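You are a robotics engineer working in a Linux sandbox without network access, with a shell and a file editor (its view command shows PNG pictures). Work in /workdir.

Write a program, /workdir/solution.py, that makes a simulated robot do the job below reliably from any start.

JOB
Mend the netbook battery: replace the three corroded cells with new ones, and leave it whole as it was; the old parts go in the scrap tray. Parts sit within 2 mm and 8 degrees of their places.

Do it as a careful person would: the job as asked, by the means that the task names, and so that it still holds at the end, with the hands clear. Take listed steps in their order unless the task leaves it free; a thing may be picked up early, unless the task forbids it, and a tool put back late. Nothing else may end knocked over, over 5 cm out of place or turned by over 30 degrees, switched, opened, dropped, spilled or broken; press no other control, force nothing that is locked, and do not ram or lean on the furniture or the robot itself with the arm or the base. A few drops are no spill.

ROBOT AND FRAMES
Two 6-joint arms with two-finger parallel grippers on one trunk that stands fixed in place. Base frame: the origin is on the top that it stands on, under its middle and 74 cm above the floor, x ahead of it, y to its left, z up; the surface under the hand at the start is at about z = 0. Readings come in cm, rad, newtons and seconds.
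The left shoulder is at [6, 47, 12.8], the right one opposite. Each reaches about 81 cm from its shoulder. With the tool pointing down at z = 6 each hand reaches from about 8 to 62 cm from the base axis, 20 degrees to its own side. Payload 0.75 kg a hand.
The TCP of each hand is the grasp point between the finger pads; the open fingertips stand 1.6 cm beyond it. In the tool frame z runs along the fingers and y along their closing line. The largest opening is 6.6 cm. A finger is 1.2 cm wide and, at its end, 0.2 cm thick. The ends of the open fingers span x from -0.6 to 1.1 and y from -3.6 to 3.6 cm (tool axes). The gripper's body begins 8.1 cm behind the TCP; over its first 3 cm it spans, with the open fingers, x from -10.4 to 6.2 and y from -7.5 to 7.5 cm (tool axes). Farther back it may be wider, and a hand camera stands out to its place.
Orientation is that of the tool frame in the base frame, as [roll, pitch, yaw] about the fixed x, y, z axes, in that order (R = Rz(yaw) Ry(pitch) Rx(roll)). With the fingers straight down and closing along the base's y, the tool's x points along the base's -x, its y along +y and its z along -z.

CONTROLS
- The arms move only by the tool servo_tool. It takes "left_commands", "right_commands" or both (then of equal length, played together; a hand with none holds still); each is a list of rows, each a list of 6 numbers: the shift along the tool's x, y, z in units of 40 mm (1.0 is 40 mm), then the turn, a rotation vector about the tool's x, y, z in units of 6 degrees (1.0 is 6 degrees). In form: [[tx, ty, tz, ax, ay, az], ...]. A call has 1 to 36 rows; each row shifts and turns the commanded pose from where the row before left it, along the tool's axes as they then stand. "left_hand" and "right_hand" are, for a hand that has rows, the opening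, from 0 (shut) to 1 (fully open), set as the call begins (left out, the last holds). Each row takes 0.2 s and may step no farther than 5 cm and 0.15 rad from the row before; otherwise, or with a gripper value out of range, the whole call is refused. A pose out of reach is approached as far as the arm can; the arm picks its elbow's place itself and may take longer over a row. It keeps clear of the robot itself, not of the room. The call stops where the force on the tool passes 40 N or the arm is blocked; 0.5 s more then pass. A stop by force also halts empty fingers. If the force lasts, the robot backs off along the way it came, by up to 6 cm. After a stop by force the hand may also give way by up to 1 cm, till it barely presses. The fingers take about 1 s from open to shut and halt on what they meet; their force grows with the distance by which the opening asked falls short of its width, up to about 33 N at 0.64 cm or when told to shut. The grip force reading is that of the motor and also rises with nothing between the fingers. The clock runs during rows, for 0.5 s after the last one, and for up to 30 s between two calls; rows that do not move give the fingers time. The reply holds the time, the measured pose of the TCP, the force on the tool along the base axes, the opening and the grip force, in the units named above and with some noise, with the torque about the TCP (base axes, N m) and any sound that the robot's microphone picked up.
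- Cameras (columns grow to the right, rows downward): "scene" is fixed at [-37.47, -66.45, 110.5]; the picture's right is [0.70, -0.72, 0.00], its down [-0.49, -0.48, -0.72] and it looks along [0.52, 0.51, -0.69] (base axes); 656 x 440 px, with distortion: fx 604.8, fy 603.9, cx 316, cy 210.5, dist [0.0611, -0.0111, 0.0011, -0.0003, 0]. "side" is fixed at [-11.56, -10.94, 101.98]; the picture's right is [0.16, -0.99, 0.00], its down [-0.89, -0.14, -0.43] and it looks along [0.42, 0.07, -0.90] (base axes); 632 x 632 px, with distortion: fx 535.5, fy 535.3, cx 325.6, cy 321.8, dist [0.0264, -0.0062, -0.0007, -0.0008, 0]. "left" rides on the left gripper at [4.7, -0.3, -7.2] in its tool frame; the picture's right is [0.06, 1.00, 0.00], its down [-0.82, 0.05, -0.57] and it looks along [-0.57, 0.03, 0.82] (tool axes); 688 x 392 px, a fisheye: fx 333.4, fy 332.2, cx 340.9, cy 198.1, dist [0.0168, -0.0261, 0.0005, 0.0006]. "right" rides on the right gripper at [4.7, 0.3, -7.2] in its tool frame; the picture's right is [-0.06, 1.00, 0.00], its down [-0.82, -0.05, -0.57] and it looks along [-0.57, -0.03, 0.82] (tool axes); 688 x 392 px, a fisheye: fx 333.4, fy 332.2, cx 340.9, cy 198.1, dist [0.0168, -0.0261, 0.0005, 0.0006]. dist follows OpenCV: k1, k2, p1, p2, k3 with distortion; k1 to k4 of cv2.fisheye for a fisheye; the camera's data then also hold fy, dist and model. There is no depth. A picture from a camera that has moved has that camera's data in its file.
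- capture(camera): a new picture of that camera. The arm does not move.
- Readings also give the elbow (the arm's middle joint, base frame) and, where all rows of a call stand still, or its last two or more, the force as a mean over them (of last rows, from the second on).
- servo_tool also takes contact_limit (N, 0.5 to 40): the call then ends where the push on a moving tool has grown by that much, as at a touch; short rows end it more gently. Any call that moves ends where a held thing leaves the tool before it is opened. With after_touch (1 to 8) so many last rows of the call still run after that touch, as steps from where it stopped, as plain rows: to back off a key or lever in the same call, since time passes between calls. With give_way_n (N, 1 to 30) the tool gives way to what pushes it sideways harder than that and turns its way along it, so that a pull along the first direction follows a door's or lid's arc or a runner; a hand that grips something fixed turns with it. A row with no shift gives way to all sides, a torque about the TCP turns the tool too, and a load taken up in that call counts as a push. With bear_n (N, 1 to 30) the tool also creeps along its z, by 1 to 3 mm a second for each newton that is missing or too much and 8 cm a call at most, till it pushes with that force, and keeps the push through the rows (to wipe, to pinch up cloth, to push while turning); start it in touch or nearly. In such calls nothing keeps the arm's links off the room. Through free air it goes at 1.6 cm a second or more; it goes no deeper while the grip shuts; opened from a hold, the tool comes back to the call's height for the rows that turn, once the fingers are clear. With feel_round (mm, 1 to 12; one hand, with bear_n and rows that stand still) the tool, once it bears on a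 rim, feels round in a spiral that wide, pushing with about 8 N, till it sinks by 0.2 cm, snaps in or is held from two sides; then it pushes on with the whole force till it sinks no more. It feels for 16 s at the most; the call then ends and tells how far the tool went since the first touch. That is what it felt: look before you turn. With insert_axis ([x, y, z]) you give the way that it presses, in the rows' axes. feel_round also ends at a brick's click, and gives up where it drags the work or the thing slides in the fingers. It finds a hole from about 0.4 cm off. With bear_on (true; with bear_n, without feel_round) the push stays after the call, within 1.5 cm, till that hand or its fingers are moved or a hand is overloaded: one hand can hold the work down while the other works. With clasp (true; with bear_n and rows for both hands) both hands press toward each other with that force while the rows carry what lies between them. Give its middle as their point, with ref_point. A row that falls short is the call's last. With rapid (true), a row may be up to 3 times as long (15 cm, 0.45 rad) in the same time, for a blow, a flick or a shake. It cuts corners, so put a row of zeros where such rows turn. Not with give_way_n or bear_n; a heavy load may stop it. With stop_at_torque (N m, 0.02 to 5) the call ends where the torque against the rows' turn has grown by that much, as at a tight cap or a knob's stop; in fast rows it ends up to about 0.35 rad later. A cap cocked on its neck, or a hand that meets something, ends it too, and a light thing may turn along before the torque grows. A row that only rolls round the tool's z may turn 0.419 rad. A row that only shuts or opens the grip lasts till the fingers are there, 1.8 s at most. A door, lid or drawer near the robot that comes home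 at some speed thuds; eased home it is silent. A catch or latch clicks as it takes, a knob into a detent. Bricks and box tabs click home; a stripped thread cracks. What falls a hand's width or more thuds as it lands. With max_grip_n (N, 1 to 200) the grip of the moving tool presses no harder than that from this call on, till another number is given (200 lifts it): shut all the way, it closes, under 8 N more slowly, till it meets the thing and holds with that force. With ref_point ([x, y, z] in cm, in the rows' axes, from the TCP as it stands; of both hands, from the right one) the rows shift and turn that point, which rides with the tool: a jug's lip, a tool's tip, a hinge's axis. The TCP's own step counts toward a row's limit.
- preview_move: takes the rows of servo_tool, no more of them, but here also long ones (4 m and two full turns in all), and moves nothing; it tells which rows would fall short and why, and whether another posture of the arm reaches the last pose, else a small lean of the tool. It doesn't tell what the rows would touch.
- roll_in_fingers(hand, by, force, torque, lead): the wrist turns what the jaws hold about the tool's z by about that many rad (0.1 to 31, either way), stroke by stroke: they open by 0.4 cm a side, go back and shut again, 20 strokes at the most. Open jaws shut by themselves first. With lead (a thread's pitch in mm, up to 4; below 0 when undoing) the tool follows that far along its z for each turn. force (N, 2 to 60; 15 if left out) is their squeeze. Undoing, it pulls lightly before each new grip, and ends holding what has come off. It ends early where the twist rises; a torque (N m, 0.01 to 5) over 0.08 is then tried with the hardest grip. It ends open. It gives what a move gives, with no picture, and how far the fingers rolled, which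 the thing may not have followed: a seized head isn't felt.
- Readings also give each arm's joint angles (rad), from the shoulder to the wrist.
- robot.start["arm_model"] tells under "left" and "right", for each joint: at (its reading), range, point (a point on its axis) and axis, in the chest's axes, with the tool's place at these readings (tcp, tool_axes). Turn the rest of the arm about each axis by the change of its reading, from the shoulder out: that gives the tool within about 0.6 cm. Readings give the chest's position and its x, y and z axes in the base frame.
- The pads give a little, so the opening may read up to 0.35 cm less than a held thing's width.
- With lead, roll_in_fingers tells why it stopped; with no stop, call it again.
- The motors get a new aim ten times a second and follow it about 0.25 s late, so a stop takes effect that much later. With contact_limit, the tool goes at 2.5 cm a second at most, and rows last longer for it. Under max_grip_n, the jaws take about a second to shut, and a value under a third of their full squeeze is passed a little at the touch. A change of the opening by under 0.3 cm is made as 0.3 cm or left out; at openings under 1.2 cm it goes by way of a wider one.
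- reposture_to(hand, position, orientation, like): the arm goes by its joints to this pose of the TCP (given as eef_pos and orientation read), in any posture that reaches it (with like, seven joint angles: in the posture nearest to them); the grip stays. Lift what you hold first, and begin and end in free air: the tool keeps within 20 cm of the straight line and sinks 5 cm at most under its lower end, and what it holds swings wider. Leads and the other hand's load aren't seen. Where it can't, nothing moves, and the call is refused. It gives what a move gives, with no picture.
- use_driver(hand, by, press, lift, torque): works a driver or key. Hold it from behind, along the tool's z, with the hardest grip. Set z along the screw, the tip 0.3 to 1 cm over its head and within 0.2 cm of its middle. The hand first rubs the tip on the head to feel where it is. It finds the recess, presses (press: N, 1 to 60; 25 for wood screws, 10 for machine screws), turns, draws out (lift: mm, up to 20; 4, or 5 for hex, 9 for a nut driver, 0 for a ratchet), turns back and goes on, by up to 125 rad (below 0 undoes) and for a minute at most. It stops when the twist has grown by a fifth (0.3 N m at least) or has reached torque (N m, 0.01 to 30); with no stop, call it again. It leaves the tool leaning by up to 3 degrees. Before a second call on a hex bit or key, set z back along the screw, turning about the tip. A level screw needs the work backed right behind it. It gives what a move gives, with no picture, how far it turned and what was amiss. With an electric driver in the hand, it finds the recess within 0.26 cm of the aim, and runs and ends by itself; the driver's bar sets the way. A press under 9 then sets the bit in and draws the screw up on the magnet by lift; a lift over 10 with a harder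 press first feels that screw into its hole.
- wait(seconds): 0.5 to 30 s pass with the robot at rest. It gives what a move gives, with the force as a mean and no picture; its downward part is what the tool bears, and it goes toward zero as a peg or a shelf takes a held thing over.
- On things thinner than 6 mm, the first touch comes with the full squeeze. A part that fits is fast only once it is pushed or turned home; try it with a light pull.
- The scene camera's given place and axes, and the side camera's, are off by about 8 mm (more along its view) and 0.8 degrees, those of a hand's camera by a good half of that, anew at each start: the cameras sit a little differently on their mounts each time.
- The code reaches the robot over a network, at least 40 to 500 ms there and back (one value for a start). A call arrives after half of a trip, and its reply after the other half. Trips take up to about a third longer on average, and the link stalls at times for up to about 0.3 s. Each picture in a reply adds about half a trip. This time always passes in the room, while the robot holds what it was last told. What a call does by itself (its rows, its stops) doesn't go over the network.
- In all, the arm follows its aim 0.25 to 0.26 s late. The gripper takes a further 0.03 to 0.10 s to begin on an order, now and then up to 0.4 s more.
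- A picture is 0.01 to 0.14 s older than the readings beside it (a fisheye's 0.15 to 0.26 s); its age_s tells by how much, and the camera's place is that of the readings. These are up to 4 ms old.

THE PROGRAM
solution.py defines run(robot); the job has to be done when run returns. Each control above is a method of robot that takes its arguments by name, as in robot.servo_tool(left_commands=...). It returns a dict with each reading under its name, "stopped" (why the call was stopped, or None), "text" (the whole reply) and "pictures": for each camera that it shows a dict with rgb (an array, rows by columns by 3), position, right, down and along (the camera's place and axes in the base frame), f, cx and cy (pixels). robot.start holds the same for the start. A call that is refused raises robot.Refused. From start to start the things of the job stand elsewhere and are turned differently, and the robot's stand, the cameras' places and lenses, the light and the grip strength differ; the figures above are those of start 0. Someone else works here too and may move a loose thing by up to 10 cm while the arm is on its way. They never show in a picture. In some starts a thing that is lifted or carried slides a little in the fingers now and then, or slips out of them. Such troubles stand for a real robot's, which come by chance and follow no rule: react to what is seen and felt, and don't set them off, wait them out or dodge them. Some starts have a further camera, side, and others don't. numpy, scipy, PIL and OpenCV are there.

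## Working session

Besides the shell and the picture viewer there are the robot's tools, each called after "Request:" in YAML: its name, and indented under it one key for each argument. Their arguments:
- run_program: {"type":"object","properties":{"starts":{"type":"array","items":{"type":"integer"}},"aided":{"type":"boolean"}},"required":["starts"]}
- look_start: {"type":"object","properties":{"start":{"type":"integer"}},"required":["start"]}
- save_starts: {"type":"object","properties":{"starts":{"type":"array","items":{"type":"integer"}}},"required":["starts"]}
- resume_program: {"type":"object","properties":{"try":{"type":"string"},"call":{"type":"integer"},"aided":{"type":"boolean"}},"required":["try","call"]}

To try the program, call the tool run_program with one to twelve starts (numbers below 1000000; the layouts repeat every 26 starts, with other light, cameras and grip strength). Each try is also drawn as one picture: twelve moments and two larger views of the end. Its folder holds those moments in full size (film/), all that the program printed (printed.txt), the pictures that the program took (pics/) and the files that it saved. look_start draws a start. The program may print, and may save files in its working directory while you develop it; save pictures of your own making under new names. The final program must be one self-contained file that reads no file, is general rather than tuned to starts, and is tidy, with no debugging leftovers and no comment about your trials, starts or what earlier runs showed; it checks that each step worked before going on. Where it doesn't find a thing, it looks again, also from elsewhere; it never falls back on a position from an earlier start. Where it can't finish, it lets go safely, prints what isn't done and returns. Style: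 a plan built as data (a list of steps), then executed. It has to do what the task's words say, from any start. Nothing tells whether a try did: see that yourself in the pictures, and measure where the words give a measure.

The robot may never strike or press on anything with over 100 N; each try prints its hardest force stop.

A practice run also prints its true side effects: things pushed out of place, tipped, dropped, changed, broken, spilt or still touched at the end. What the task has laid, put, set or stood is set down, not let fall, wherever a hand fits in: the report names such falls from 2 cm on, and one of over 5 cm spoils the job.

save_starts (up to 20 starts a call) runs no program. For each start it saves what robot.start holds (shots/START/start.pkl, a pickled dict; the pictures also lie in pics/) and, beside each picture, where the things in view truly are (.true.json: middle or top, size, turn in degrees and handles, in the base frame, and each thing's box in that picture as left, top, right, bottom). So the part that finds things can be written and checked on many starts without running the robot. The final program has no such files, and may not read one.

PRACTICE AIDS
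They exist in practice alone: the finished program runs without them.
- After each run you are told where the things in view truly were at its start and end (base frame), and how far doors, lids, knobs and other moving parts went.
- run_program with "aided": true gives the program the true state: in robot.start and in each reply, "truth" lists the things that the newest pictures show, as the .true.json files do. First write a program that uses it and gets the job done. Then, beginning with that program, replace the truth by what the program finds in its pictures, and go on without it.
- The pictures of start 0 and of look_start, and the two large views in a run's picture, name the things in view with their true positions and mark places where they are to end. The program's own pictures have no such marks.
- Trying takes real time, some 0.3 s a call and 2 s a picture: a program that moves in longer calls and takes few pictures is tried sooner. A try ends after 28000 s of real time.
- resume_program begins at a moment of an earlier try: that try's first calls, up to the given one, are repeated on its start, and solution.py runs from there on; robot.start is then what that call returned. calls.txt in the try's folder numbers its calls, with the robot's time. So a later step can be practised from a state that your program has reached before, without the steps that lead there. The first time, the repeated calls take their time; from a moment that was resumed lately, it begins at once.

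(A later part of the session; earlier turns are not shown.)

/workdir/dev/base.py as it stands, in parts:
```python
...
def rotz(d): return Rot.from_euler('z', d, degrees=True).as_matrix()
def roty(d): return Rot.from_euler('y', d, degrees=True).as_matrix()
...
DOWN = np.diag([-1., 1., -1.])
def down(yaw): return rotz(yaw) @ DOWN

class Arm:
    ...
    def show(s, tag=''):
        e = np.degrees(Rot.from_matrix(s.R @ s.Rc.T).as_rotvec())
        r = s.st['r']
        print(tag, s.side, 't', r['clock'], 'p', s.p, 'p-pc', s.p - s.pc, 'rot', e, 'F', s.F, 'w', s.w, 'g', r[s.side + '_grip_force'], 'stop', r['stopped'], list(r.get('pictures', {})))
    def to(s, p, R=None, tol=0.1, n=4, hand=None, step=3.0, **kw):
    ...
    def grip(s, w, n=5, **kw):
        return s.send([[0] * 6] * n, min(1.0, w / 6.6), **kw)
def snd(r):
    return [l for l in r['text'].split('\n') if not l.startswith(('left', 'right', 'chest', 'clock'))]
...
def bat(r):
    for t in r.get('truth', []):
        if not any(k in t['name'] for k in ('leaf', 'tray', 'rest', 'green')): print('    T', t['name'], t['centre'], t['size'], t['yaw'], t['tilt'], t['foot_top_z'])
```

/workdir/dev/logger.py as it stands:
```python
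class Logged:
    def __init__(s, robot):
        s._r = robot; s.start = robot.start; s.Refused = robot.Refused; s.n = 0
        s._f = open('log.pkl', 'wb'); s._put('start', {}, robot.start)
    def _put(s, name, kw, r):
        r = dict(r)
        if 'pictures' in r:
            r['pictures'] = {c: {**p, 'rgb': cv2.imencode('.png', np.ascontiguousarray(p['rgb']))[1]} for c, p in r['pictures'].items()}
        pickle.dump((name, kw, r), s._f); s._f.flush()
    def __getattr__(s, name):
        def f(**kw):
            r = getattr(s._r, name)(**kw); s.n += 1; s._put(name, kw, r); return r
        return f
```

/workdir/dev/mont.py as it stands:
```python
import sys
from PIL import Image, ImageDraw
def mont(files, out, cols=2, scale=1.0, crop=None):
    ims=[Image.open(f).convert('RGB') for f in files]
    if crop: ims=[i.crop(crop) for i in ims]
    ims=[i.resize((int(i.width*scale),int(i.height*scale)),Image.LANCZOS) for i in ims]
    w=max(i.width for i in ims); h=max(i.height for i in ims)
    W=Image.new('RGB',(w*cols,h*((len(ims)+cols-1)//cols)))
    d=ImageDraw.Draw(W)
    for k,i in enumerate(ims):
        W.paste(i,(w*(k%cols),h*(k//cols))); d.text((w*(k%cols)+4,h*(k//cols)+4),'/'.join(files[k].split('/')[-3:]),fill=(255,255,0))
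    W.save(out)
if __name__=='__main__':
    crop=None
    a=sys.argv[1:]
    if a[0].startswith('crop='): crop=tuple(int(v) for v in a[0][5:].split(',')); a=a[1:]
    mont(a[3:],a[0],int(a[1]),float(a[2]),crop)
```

View /workdir/view/a.png

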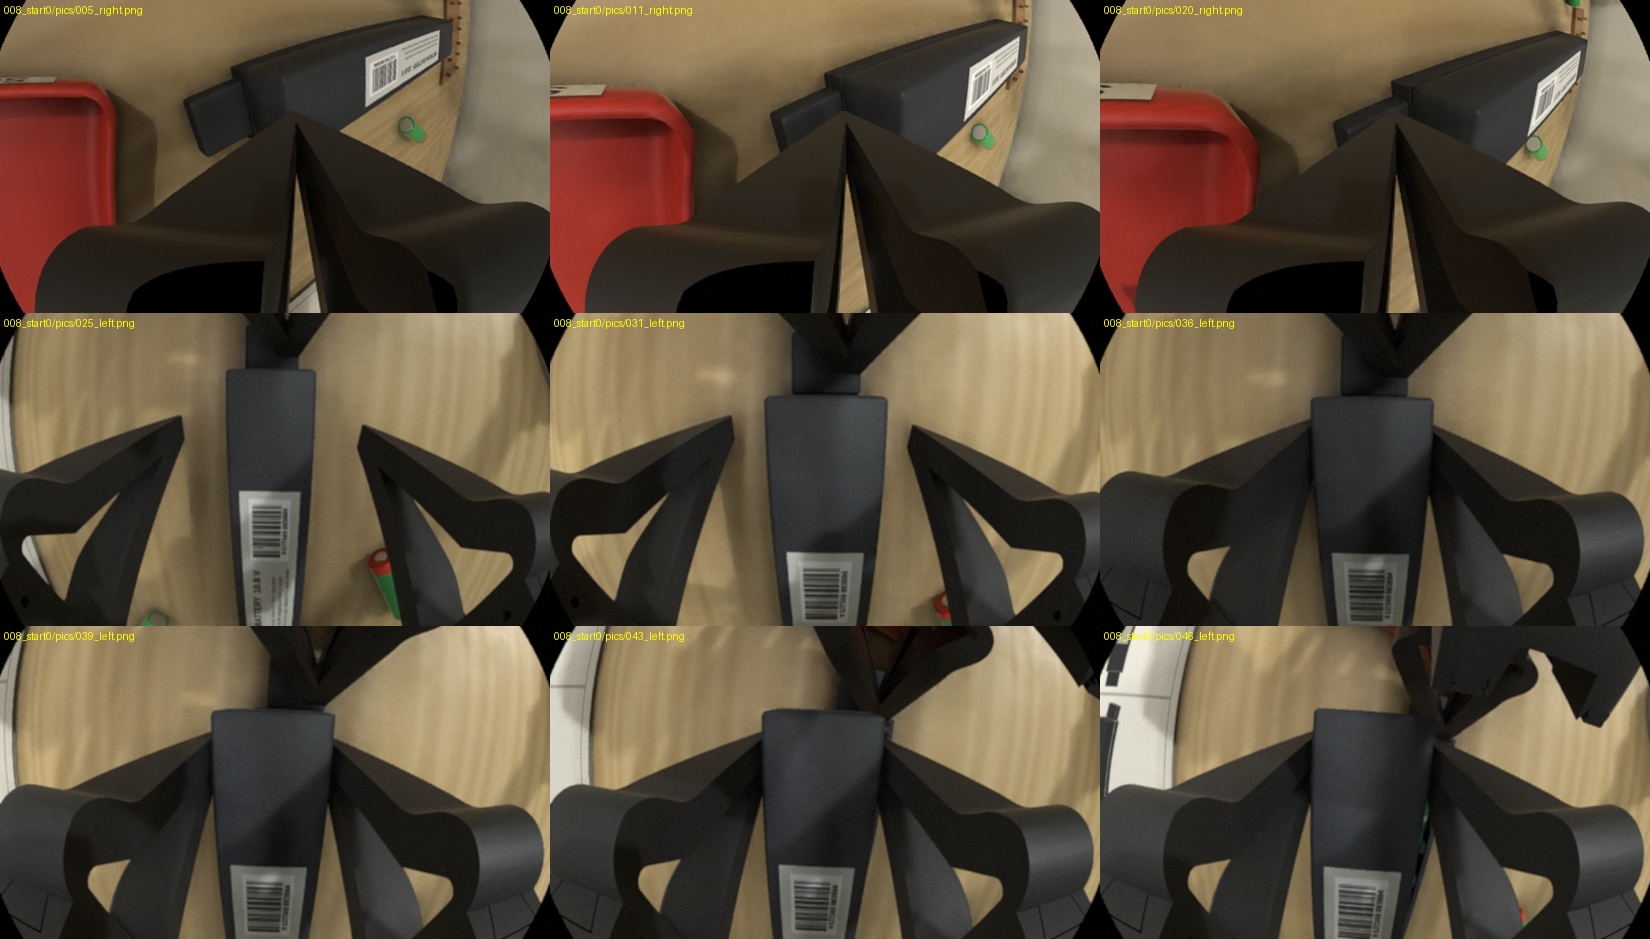

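```bash
cd /workdir; R=$(ls -d runs/* | tail -1); sed -n 24,30p $R/printed.txt; cat $R/calls.txt | sed -n 24,34p; ls $R/pics | tail -4; python3 dev/mont.py crop=100,250,400,450 view/a.png 1 3 $(ls $R/pics/*side.png | tail -1)
```

```text
grip left t 33.1 p [25.92  9.24  3.  ] p-pc [ 0.02 -0.11 -0.1 ] rot [ 0.18 -0.03  0.23] F [-0.5  2.2  0.8] w 3.52 g 33.6 stop None []
['stops so far: 1, the hardest at 52 N']
up left t 34.3 p [25.93  9.23  3.02] p-pc [ 0.03 -0.12 -0.08] rot [0.   0.09 0.07] F [ 0.3 -0.4 -7.3] w 3.52 g 33.1 stop None []
['stops so far: 1, the hardest at 52 N'] [25.2   4.66  1.88] [-0.7 -0.2  8.3] [-0.02, -0.26, 0.05]
up left t 35.5 p [26.05  9.14  3.21] p-pc [ 0.15 -0.21  0.11] rot [-0.4   0.19  0.32] F [-0.7  5.7 -6.3] w 3.52 g 32.5 stop None []
['heard: pop', 'stops so far: 1, the hardest at 52 N'] [25.3   4.61  1.88] [-0.4 -2.7  8.7] [0.14, 0.18, -0.14]
    T battery lid [25.9, 17.8, 2.4] [22.2, 3.6, 2.5] -90.0 0 [1.1, 3.6]
24 29.6 s servo_tool
25 30.5 s servo_tool
26 30.8 s capture
27 33.1 s servo_tool
28 34.3 s servo_tool
29 35.5 s servo_tool
30 35.7 s capture
31 37.2 s servo_tool
32 38.3 s servo_tool
33 38.6 s capture
34 39.8 s servo_tool
046_left.json
046_left.png
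048_side.json
048_side.png
```

View /workdir/view/a.png

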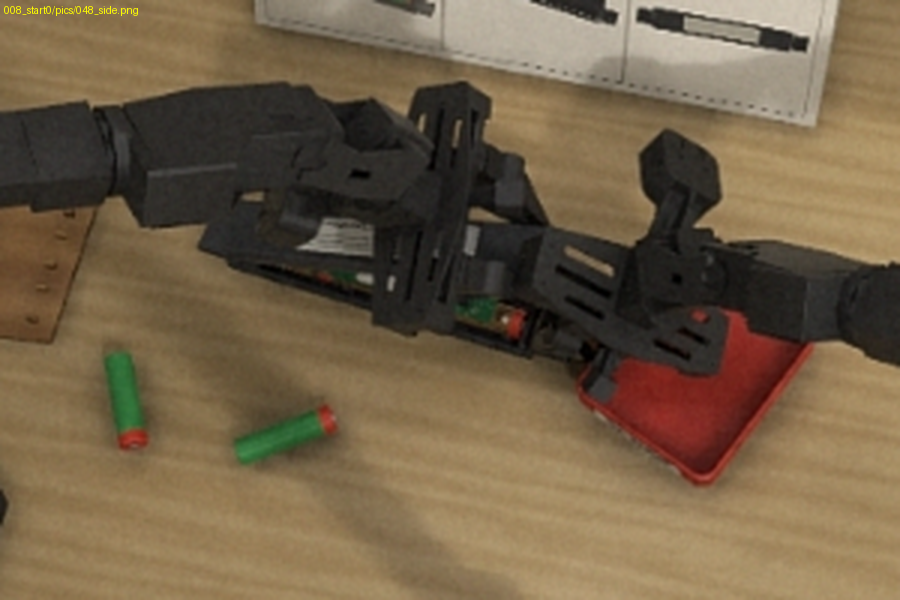

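```bash
cd /workdir; cat > dev/e7.py <<'EOF'
def run(robot):
    robot = Logged(robot)
    st = {'r': robot.wait(seconds=0.5)}
    L = Arm(robot, 'left', st); Rr = Arm(robot, 'right', st)
    p0 = np.array([25.92, 9.24, 3.0]); RL = rotz(90) @ roty(20) @ DOWN
    for z in (0.8, 1.6, 2.4, 3.2, 6):
        L.to(p0 + [0, 0, z], RL, n=1); L.show('up')
    bat(robot.capture(camera='left'))
    Rr.to(Rr.p + [0, -2, 6], Rr.R, n=1)
    Rr.to([28, -25, 18], down(30), n=1)
    L.to([41.5, 3, 9], RL, n=2)
    L.to([41.5, 3, 2.2], RL, n=2); L.show('put')
    L.grip(6); L.to([41.5, 3, 10], RL, n=1)
    bat(robot.capture(camera='left'))
    V = rotz(90) @ roty(30) @ DOWN
    for y in (18, 12, 24):
        L.to([25.6, y, 6.5], V, n=2, hand=1.0); r = robot.capture(camera='left')
    bat(r)
    V = roty(-15) @ DOWN
    for y in (24, 18, 12):
        L.to([22.5, y, 5.5], V, n=2); r = robot.capture(camera='left')
    L.to([25.6, 14, 6], down(90), n=2); r = robot.capture(camera='left')
    L.to([25.6, 5, 5], down(90), n=2); r = robot.capture(camera='left')
EOF
cat dev/base.py dev/logger.py dev/e7.py > solution.py
```

```text
(no output)
```

Request:
resume_program:
  try: "008_start0"
  call: 29
  aided: true

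```text
start 0: the program ran to its end; ended at 83 s after 40 calls; force stops 1, the hardest at 52 N; side effects: none; picture: runs/009_start0/film.png
truly, at the start (base frame, cm): green cell middle [36.2, 26.8, 0.9], turned 53.0 degrees; green cell middle [17.1, 20.0, 0.9], turned -59.0 degrees; green cell middle [17.7, 31.1, 0.9], turned -153.0 degrees; battery lid middle [25.6, 18.0, 2.2], turned -90.0 degrees; scrap tray top [25.5, -5.8, 0.4], turned -118.0 degrees; cell rest middle [27.6, 41.5, 0.7], turned -90.0 degrees; battery case middle [25.6, 18.0, 1.4], turned -90.0 degrees; battery leaflet middle [56.0, 8.8, 13.3], turned -94.0 degrees
truly, at the end (base frame, cm): protection board middle [26.0, 17.1, 2.6], turned -93.0 degrees; green cell middle [36.2, 26.8, 0.9], turned 53.0 degrees; green cell middle [17.1, 20.0, 0.9], turned -59.0 degrees; green cell middle [17.7, 31.1, 0.9], turned -153.0 degrees; battery lid middle [41.7, 11.5, 1.3], turned -92.0 degrees; corroded cell middle [26.4, 24.0, 1.2], turned -93.0 degrees; corroded cell middle [26.1, 17.1, 1.2], turned -93.0 degrees; corroded cell middle [25.8, 10.2, 1.2], turned -93.0 degrees; scrap tray top [25.5, -5.8, 0.4], turned -118.0 degrees; scrap tray middle [25.5, -5.8, 1.2], turned -118.0 degrees; battery case middle [26.1, 17.1, 1.4], turned -93.0 degrees; battery leaflet middle [56.0, 8.8, 13.3], turned -94.0 degrees; cell rest middle [27.6, 41.5, 0.7], turned -90.0 degrees
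up left t 37.7 p [26.22  9.14  3.83] p-pc [ 0.3  -0.1   0.03] rot [-0.63  0.19  1.23] F [ -0.6   5.4 -10.5] w 3.5 g 32.5 stop None []
up left t 38.7 p [26.15  9.13  4.79] p-pc [ 0.23 -0.11  0.19] rot [-0.17 -0.3   0.1 ] F [  0.3   2.8 -10.1] w 3.5 g 33.5 stop None []
up left t 39.7 p [25.68  8.8   5.84] p-pc [-0.24 -0.44  0.44] rot [-1.03 -0.72 -0.71] F [ 2.2 -1.9 -7.9] w 3.5 g 33.1 stop None []
up left t 40.6 p [25.72  9.19  6.12] p-pc [-0.2  -0.05 -0.08] rot [-0.11  0.19 -0.25] F [-0.4 -1.3 -8.3] w 3.5 g 33.4 stop None []
up left t 41.6 p [25.76  9.09  8.92] p-pc [-0.16 -0.15 -0.08] rot [ 0.12  0.36 -0.03] F [ 0.3 -2.1 -7.4] w 3.5 g 33.3 stop None []
    T battery lid [26.0, 17.9, 7.5] [22.2, 3.6, 2.5] -92.0 3 [5.6, 9.4]
    T battery case [26.3, 17.8, 1.4] [27.2, 3.6, 2.8] -92.0 0 [0.0, 2.8]
put left t 51.7 p [41.63  2.83  2.26] p-pc [ 0.13 -0.17  0.06] rot [-0.4  -0.3  -0.42] F [ 2.3 -2.2  6.9] w 3.49 g 33.4 stop None []
    T protection board [26.0, 17.1, 2.6] [16.0, 1.8, 1.0] -93.0 0 [2.1, 3.1]
    T battery lid [41.7, 11.5, 1.3] [22.2, 3.6, 2.5] -92.0 0 [0.0, 2.5]
    T corroded cell [26.4, 24.0, 1.2] [6.5, 1.8, 1.8] -93.0 5 [0.2, 2.2]
    T corroded cell [25.8, 10.2, 1.2] [6.5, 1.8, 1.8] -93.0 6 [0.2, 2.2]
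    T battery case [26.1, 17.1, 1.4] [27.2, 3.6, 2.8] -93.0 0 [0.0, 2.8]
    T protection board [26.0, 17.1, 2.6] [16.0, 1.8, 1.0] -93.0 0 [2.1, 3.1]
    T battery lid [41.7, 11.5, 1.3] [22.2, 3.6, 2.5] -92.0 0 [0.0, 2.5]
    T corroded cell [26.4, 24.0, 1.2] [6.5, 1.8, 1.8] -93.0 5 [0.2, 2.2]
    T corroded cell [25.8, 10.2, 1.2] [6.5, 1.8, 1.8] -93.0 6 [0.2, 2.2]
    T battery case [26.1, 17.1, 1.4] [27.2, 3.6, 2.8] -93.0 0 [0.0, 2.8]
```

```bash
cd /workdir; R=$(ls -d runs/* | tail -1); python3 dev/mont.py view/a.png 2 1.35 $(ls $R/pics/*left.png | tail -8)
```

```text
(no output)
```

View /workdir/view/a.png

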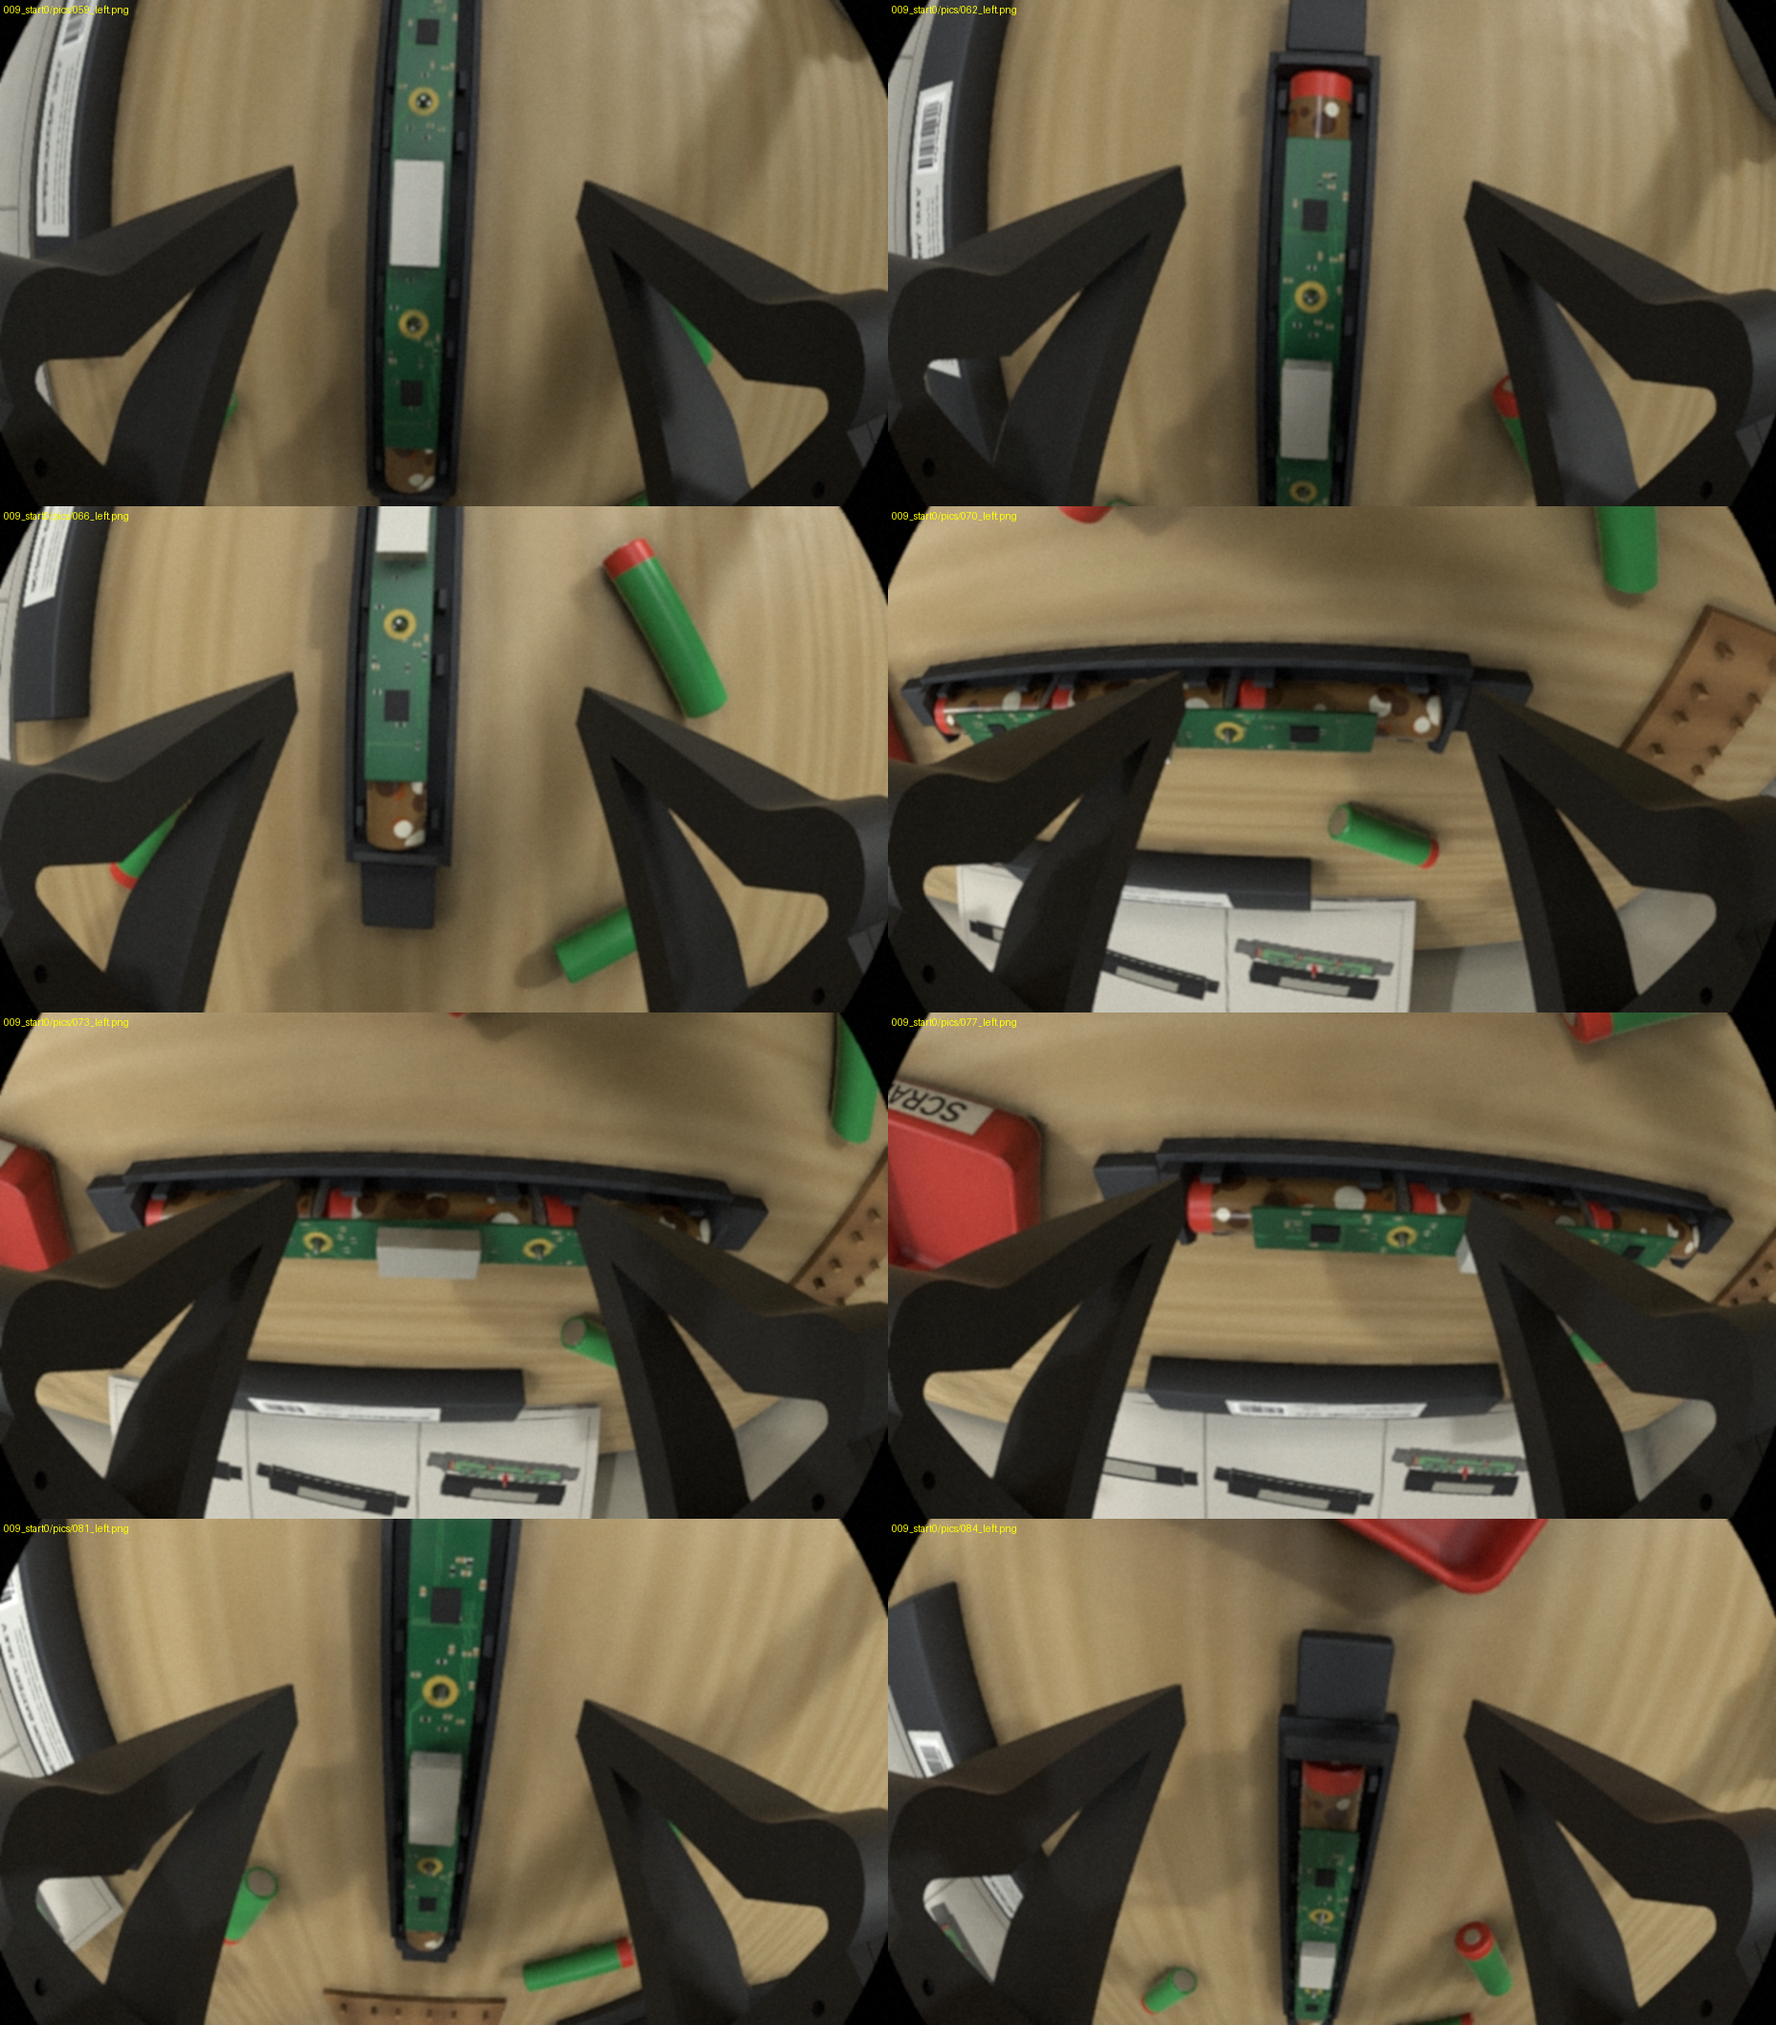

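```bash
cd /workdir; tail -3 runs/009_start0/calls.txt; cat > dev/e8.py <<'EOF'
def run(robot):
    robot = Logged(robot)
    st = {'r': robot.wait(seconds=0.5)}
    L = Arm(robot, 'left', st)
    D = down(87)
    L.to([26.3, 17.1, 7], D, n=2, hand=0.5); robot.capture(camera='left')
    L.to([26.3, 17.1, 4.0], D, n=3); L.show('at block'); robot.capture(camera='left')
    r = L.grip(0, max_grip_n=15); L.show('grip'); robot.capture(camera='left')
    for z in (4.5, 5.0, 7):
        r = L.to([26.3, 17.1, z], D, n=1); L.show('up'); print(snd(r)); bat(robot.capture(camera='left'))
    L.to([33, 12, 7], D, n=1)
    L.to([33, 12, 1.9], D, n=2); L.show('put')
    L.grip(3.3); L.to([33, 12, 7], D, n=1)
    bat(robot.capture(camera='left'))
    for k, (x, y) in enumerate([(25.8, 10.2), (26.1, 17.1), (26.4, 24.0)]):
        x += 0.3
        L.to([x, y, 6], D, n=2, hand=2.7 / 6.6); robot.capture(camera='left')
        L.to([x, y, 2.5], D, n=3); L.show('at cell'); robot.capture(camera='left')
        r = L.grip(0, max_grip_n=20); L.show('grip'); robot.capture(camera='left')
        for z in (3.2, 7):
            r = L.to([x, y, z], D, n=1); L.show('up'); print(snd(r))
        robot.capture(camera='left')
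        P = [22.5 + 2.8 * k, -4]
        L.to(P + [7], D, n=1); L.to(P + [2.6], D, n=2); L.show('tray'); L.grip(2.6); L.to(P + [7], D, n=1)
    V = rotz(90) @ roty(30) @ DOWN
    for y in (17, 11, 23):
        L.to([26.2, y, 4.8], V, n=2, hand=1.0); r = robot.capture(camera='left')
    bat(r)
    V = roty(-15) @ DOWN
    for y in (24, 17, 10):
        L.to([23.5, y, 4.8], V, n=2); r = robot.capture(camera='left')
    L.to([26.2, 14, 5], down(90), n=2); r = robot.capture(camera='left')
    L.to([26.2, 6, 5], down(90), n=2); r = robot.capture(camera='left')
EOF
cat dev/base.py dev/logger.py dev/e8.py > solution.py
```

```text
67 81.9 s servo_tool
68 82.8 s servo_tool
69 83.1 s capture
```

Request:
resume_program:
  try: "009_start0"
  call: 69
  aided: true

```text
start 0: the program ran to its end; ended at 192 s after 96 calls; force stops 0; side effects: none; picture: runs/010_start0/film.png
truly, at the start (base frame, cm): green cell middle [36.2, 26.8, 0.9], turned 53.0 degrees; green cell middle [17.1, 20.0, 0.9], turned -59.0 degrees; green cell middle [17.7, 31.1, 0.9], turned -153.0 degrees; battery lid middle [25.6, 18.0, 2.2], turned -90.0 degrees; scrap tray top [25.5, -5.8, 0.4], turned -118.0 degrees; cell rest middle [27.6, 41.5, 0.7], turned -90.0 degrees; battery case middle [25.6, 18.0, 1.4], turned -90.0 degrees; battery leaflet middle [56.0, 8.8, 13.3], turned -94.0 degrees
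truly, at the end (base frame, cm): protection board middle [33.2, 11.9, 0.5], turned -95.0 degrees; green cell middle [36.2, 26.8, 0.9], turned 53.0 degrees; green cell middle [17.1, 20.0, 0.9], turned -59.0 degrees; green cell middle [17.7, 31.1, 0.9], turned -153.0 degrees; battery lid middle [41.7, 11.5, 1.3], turned -92.0 degrees; corroded cell middle [27.7, -3.7, 2.3], turned -88.0 degrees; corroded cell middle [25.2, -3.4, 1.3], turned -94.0 degrees; corroded cell middle [22.4, -4.1, 1.3], turned -93.0 degrees; scrap tray top [25.5, -5.6, 0.4], turned -117.0 degrees; scrap tray middle [25.5, -5.6, 1.2], turned -117.0 degrees; battery case middle [26.1, 18.0, 1.4], turned -95.0 degrees; battery leaflet middle [56.0, 8.8, 13.3], turned -94.0 degrees; cell rest middle [27.6, 41.5, 0.7], turned -90.0 degrees
 3.6, 2.8] -94.0 0 [0.0, 2.8]
at cell left t 110.0 p [26.09 10.18  2.54] p-pc [-0.01 -0.02  0.04] rot [-0.28  0.11  0.07] F [-5.1  8.9  6.2] w 2.65 g 0.0 stop None []
grip left t 112.7 p [26.14 10.14  2.54] p-pc [ 0.04 -0.06  0.04] rot [-0.11  0.15  0.3 ] F [0.2 0.5 7.5] w 1.72 g 18.8 stop None []
up left t 114.2 p [26.11 10.25  2.51] p-pc [ 0.01  0.05 -0.69] rot [0.13 0.31 0.3 ] F [ 1.3 -2.8 -1. ] w 1.72 g 18.1 stop None []
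['stops so far: 1, the hardest at 52 N']
up left t 115.3 p [25.88 10.71  6.09] p-pc [-0.22  0.51 -0.91] rot [1.42 0.82 0.02] F [ 1.  -1.8 -8.1] w 1.72 g 18.6 stop None []
['stops so far: 1, the hardest at 52 N']
tray left t 119.9 p [22.66 -4.39  2.65] p-pc [ 0.16 -0.39  0.05] rot [-0.42 -0.36  0.18] F [  5.1 -17.2   8.2] w 1.72 g 17.9 stop None []
at cell left t 129.8 p [26.57 17.03  2.51] p-pc [ 0.17 -0.07  0.01] rot [-0.25 -0.42  0.3 ] F [-0.7  4.6  6.6] w 2.64 g 0.4 stop None []
grip left t 132.4 p [26.34 17.03  2.42] p-pc [-0.06 -0.07 -0.08] rot [0.   0.02 0.18] F [-0.1  2.8  7.8] w 1.72 g 18.1 stop None []
up left t 133.8 p [26.13 17.33  2.43] p-pc [-0.27  0.23 -0.77] rot [0.95 0.67 0.13] F [-0.2 -0.4 -4. ] w 1.72 g 19.0 stop None []
['stops so far: 1, the hardest at 52 N']
up left t 135.0 p [26.2  17.14  6.32] p-pc [-0.2   0.04 -0.68] rot [ 0.73  0.68 -0.22] F [ 0.9 -0.8 -7.7] w 1.72 g 18.6 stop None []
['stops so far: 1, the hardest at 52 N']
tray left t 140.0 p [25.35 -4.17  2.56] p-pc [ 0.05 -0.17 -0.04] rot [-0.18 -0.2   0.01] F [  5.2 -13.7  10.2] w 1.72 g 18.7 stop None []
at cell left t 150.8 p [26.82 24.09  2.5 ] p-pc [0.12 0.09 0.  ] rot [-0.13 -0.31  0.12] F [-3.3  5.4 11. ] w 2.6 g 0.1 stop None []
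grip left t 153.5 p [26.74 23.98  2.34] p-pc [ 0.04 -0.02 -0.16] rot [ 0.    0.09 -0.22] F [-3.8  6.4  5.3] w 1.7 g 19.5 stop None []
up left t 154.9 p [26.45 24.14  2.34] p-pc [-0.25  0.14 -0.86] rot [0.55 0.69 0.01] F [ 3.8 -3.7 -5.3] w 1.7 g 19.6 stop None []
['stops so far: 1, the hardest at 52 N']
up left t 156.1 p [26.5  24.19  6.73] p-pc [-0.2   0.19 -0.27] rot [ 0.56  0.69 -0.56] F [ 0.8 -0.9 -6.5] w 1.7 g 19.7 stop None []
['stops so far: 1, the hardest at 52 N']
tray left t 161.4 p [28.4  -4.24  3.07] p-pc [ 0.3  -0.24  0.47] rot [-1.23 -0.43  0.19] F [  8.3 -17.9  13. ] w 1.7 g 19.3 stop None []
    T protection board [33.2, 11.9, 0.5] [16.0, 1.8, 1.0] -95.0 0 [0.0, 1.0]
    T battery lid [41.7, 11.5, 1.3] [22.2, 3.6, 2.5] -92.0 0 [0.0, 2.5]
    T battery case [26.1, 18.0, 1.4] [27.2, 3.6, 2.8] -95.0 0 [0.0, 2.8]
```

```bash
cd /workdir; R=$(ls -d runs/* | tail -1); python3 dev/mont.py view/a.png 2 1.2 $(ls $R/pics/*left.png | tail -8);  python3 dev/mont.py crop=170,0,520,392 view/b.png 5 0.9 $(ls $R/pics/*left.png | tail -27 | head -15)
```

```text
(no output)
```

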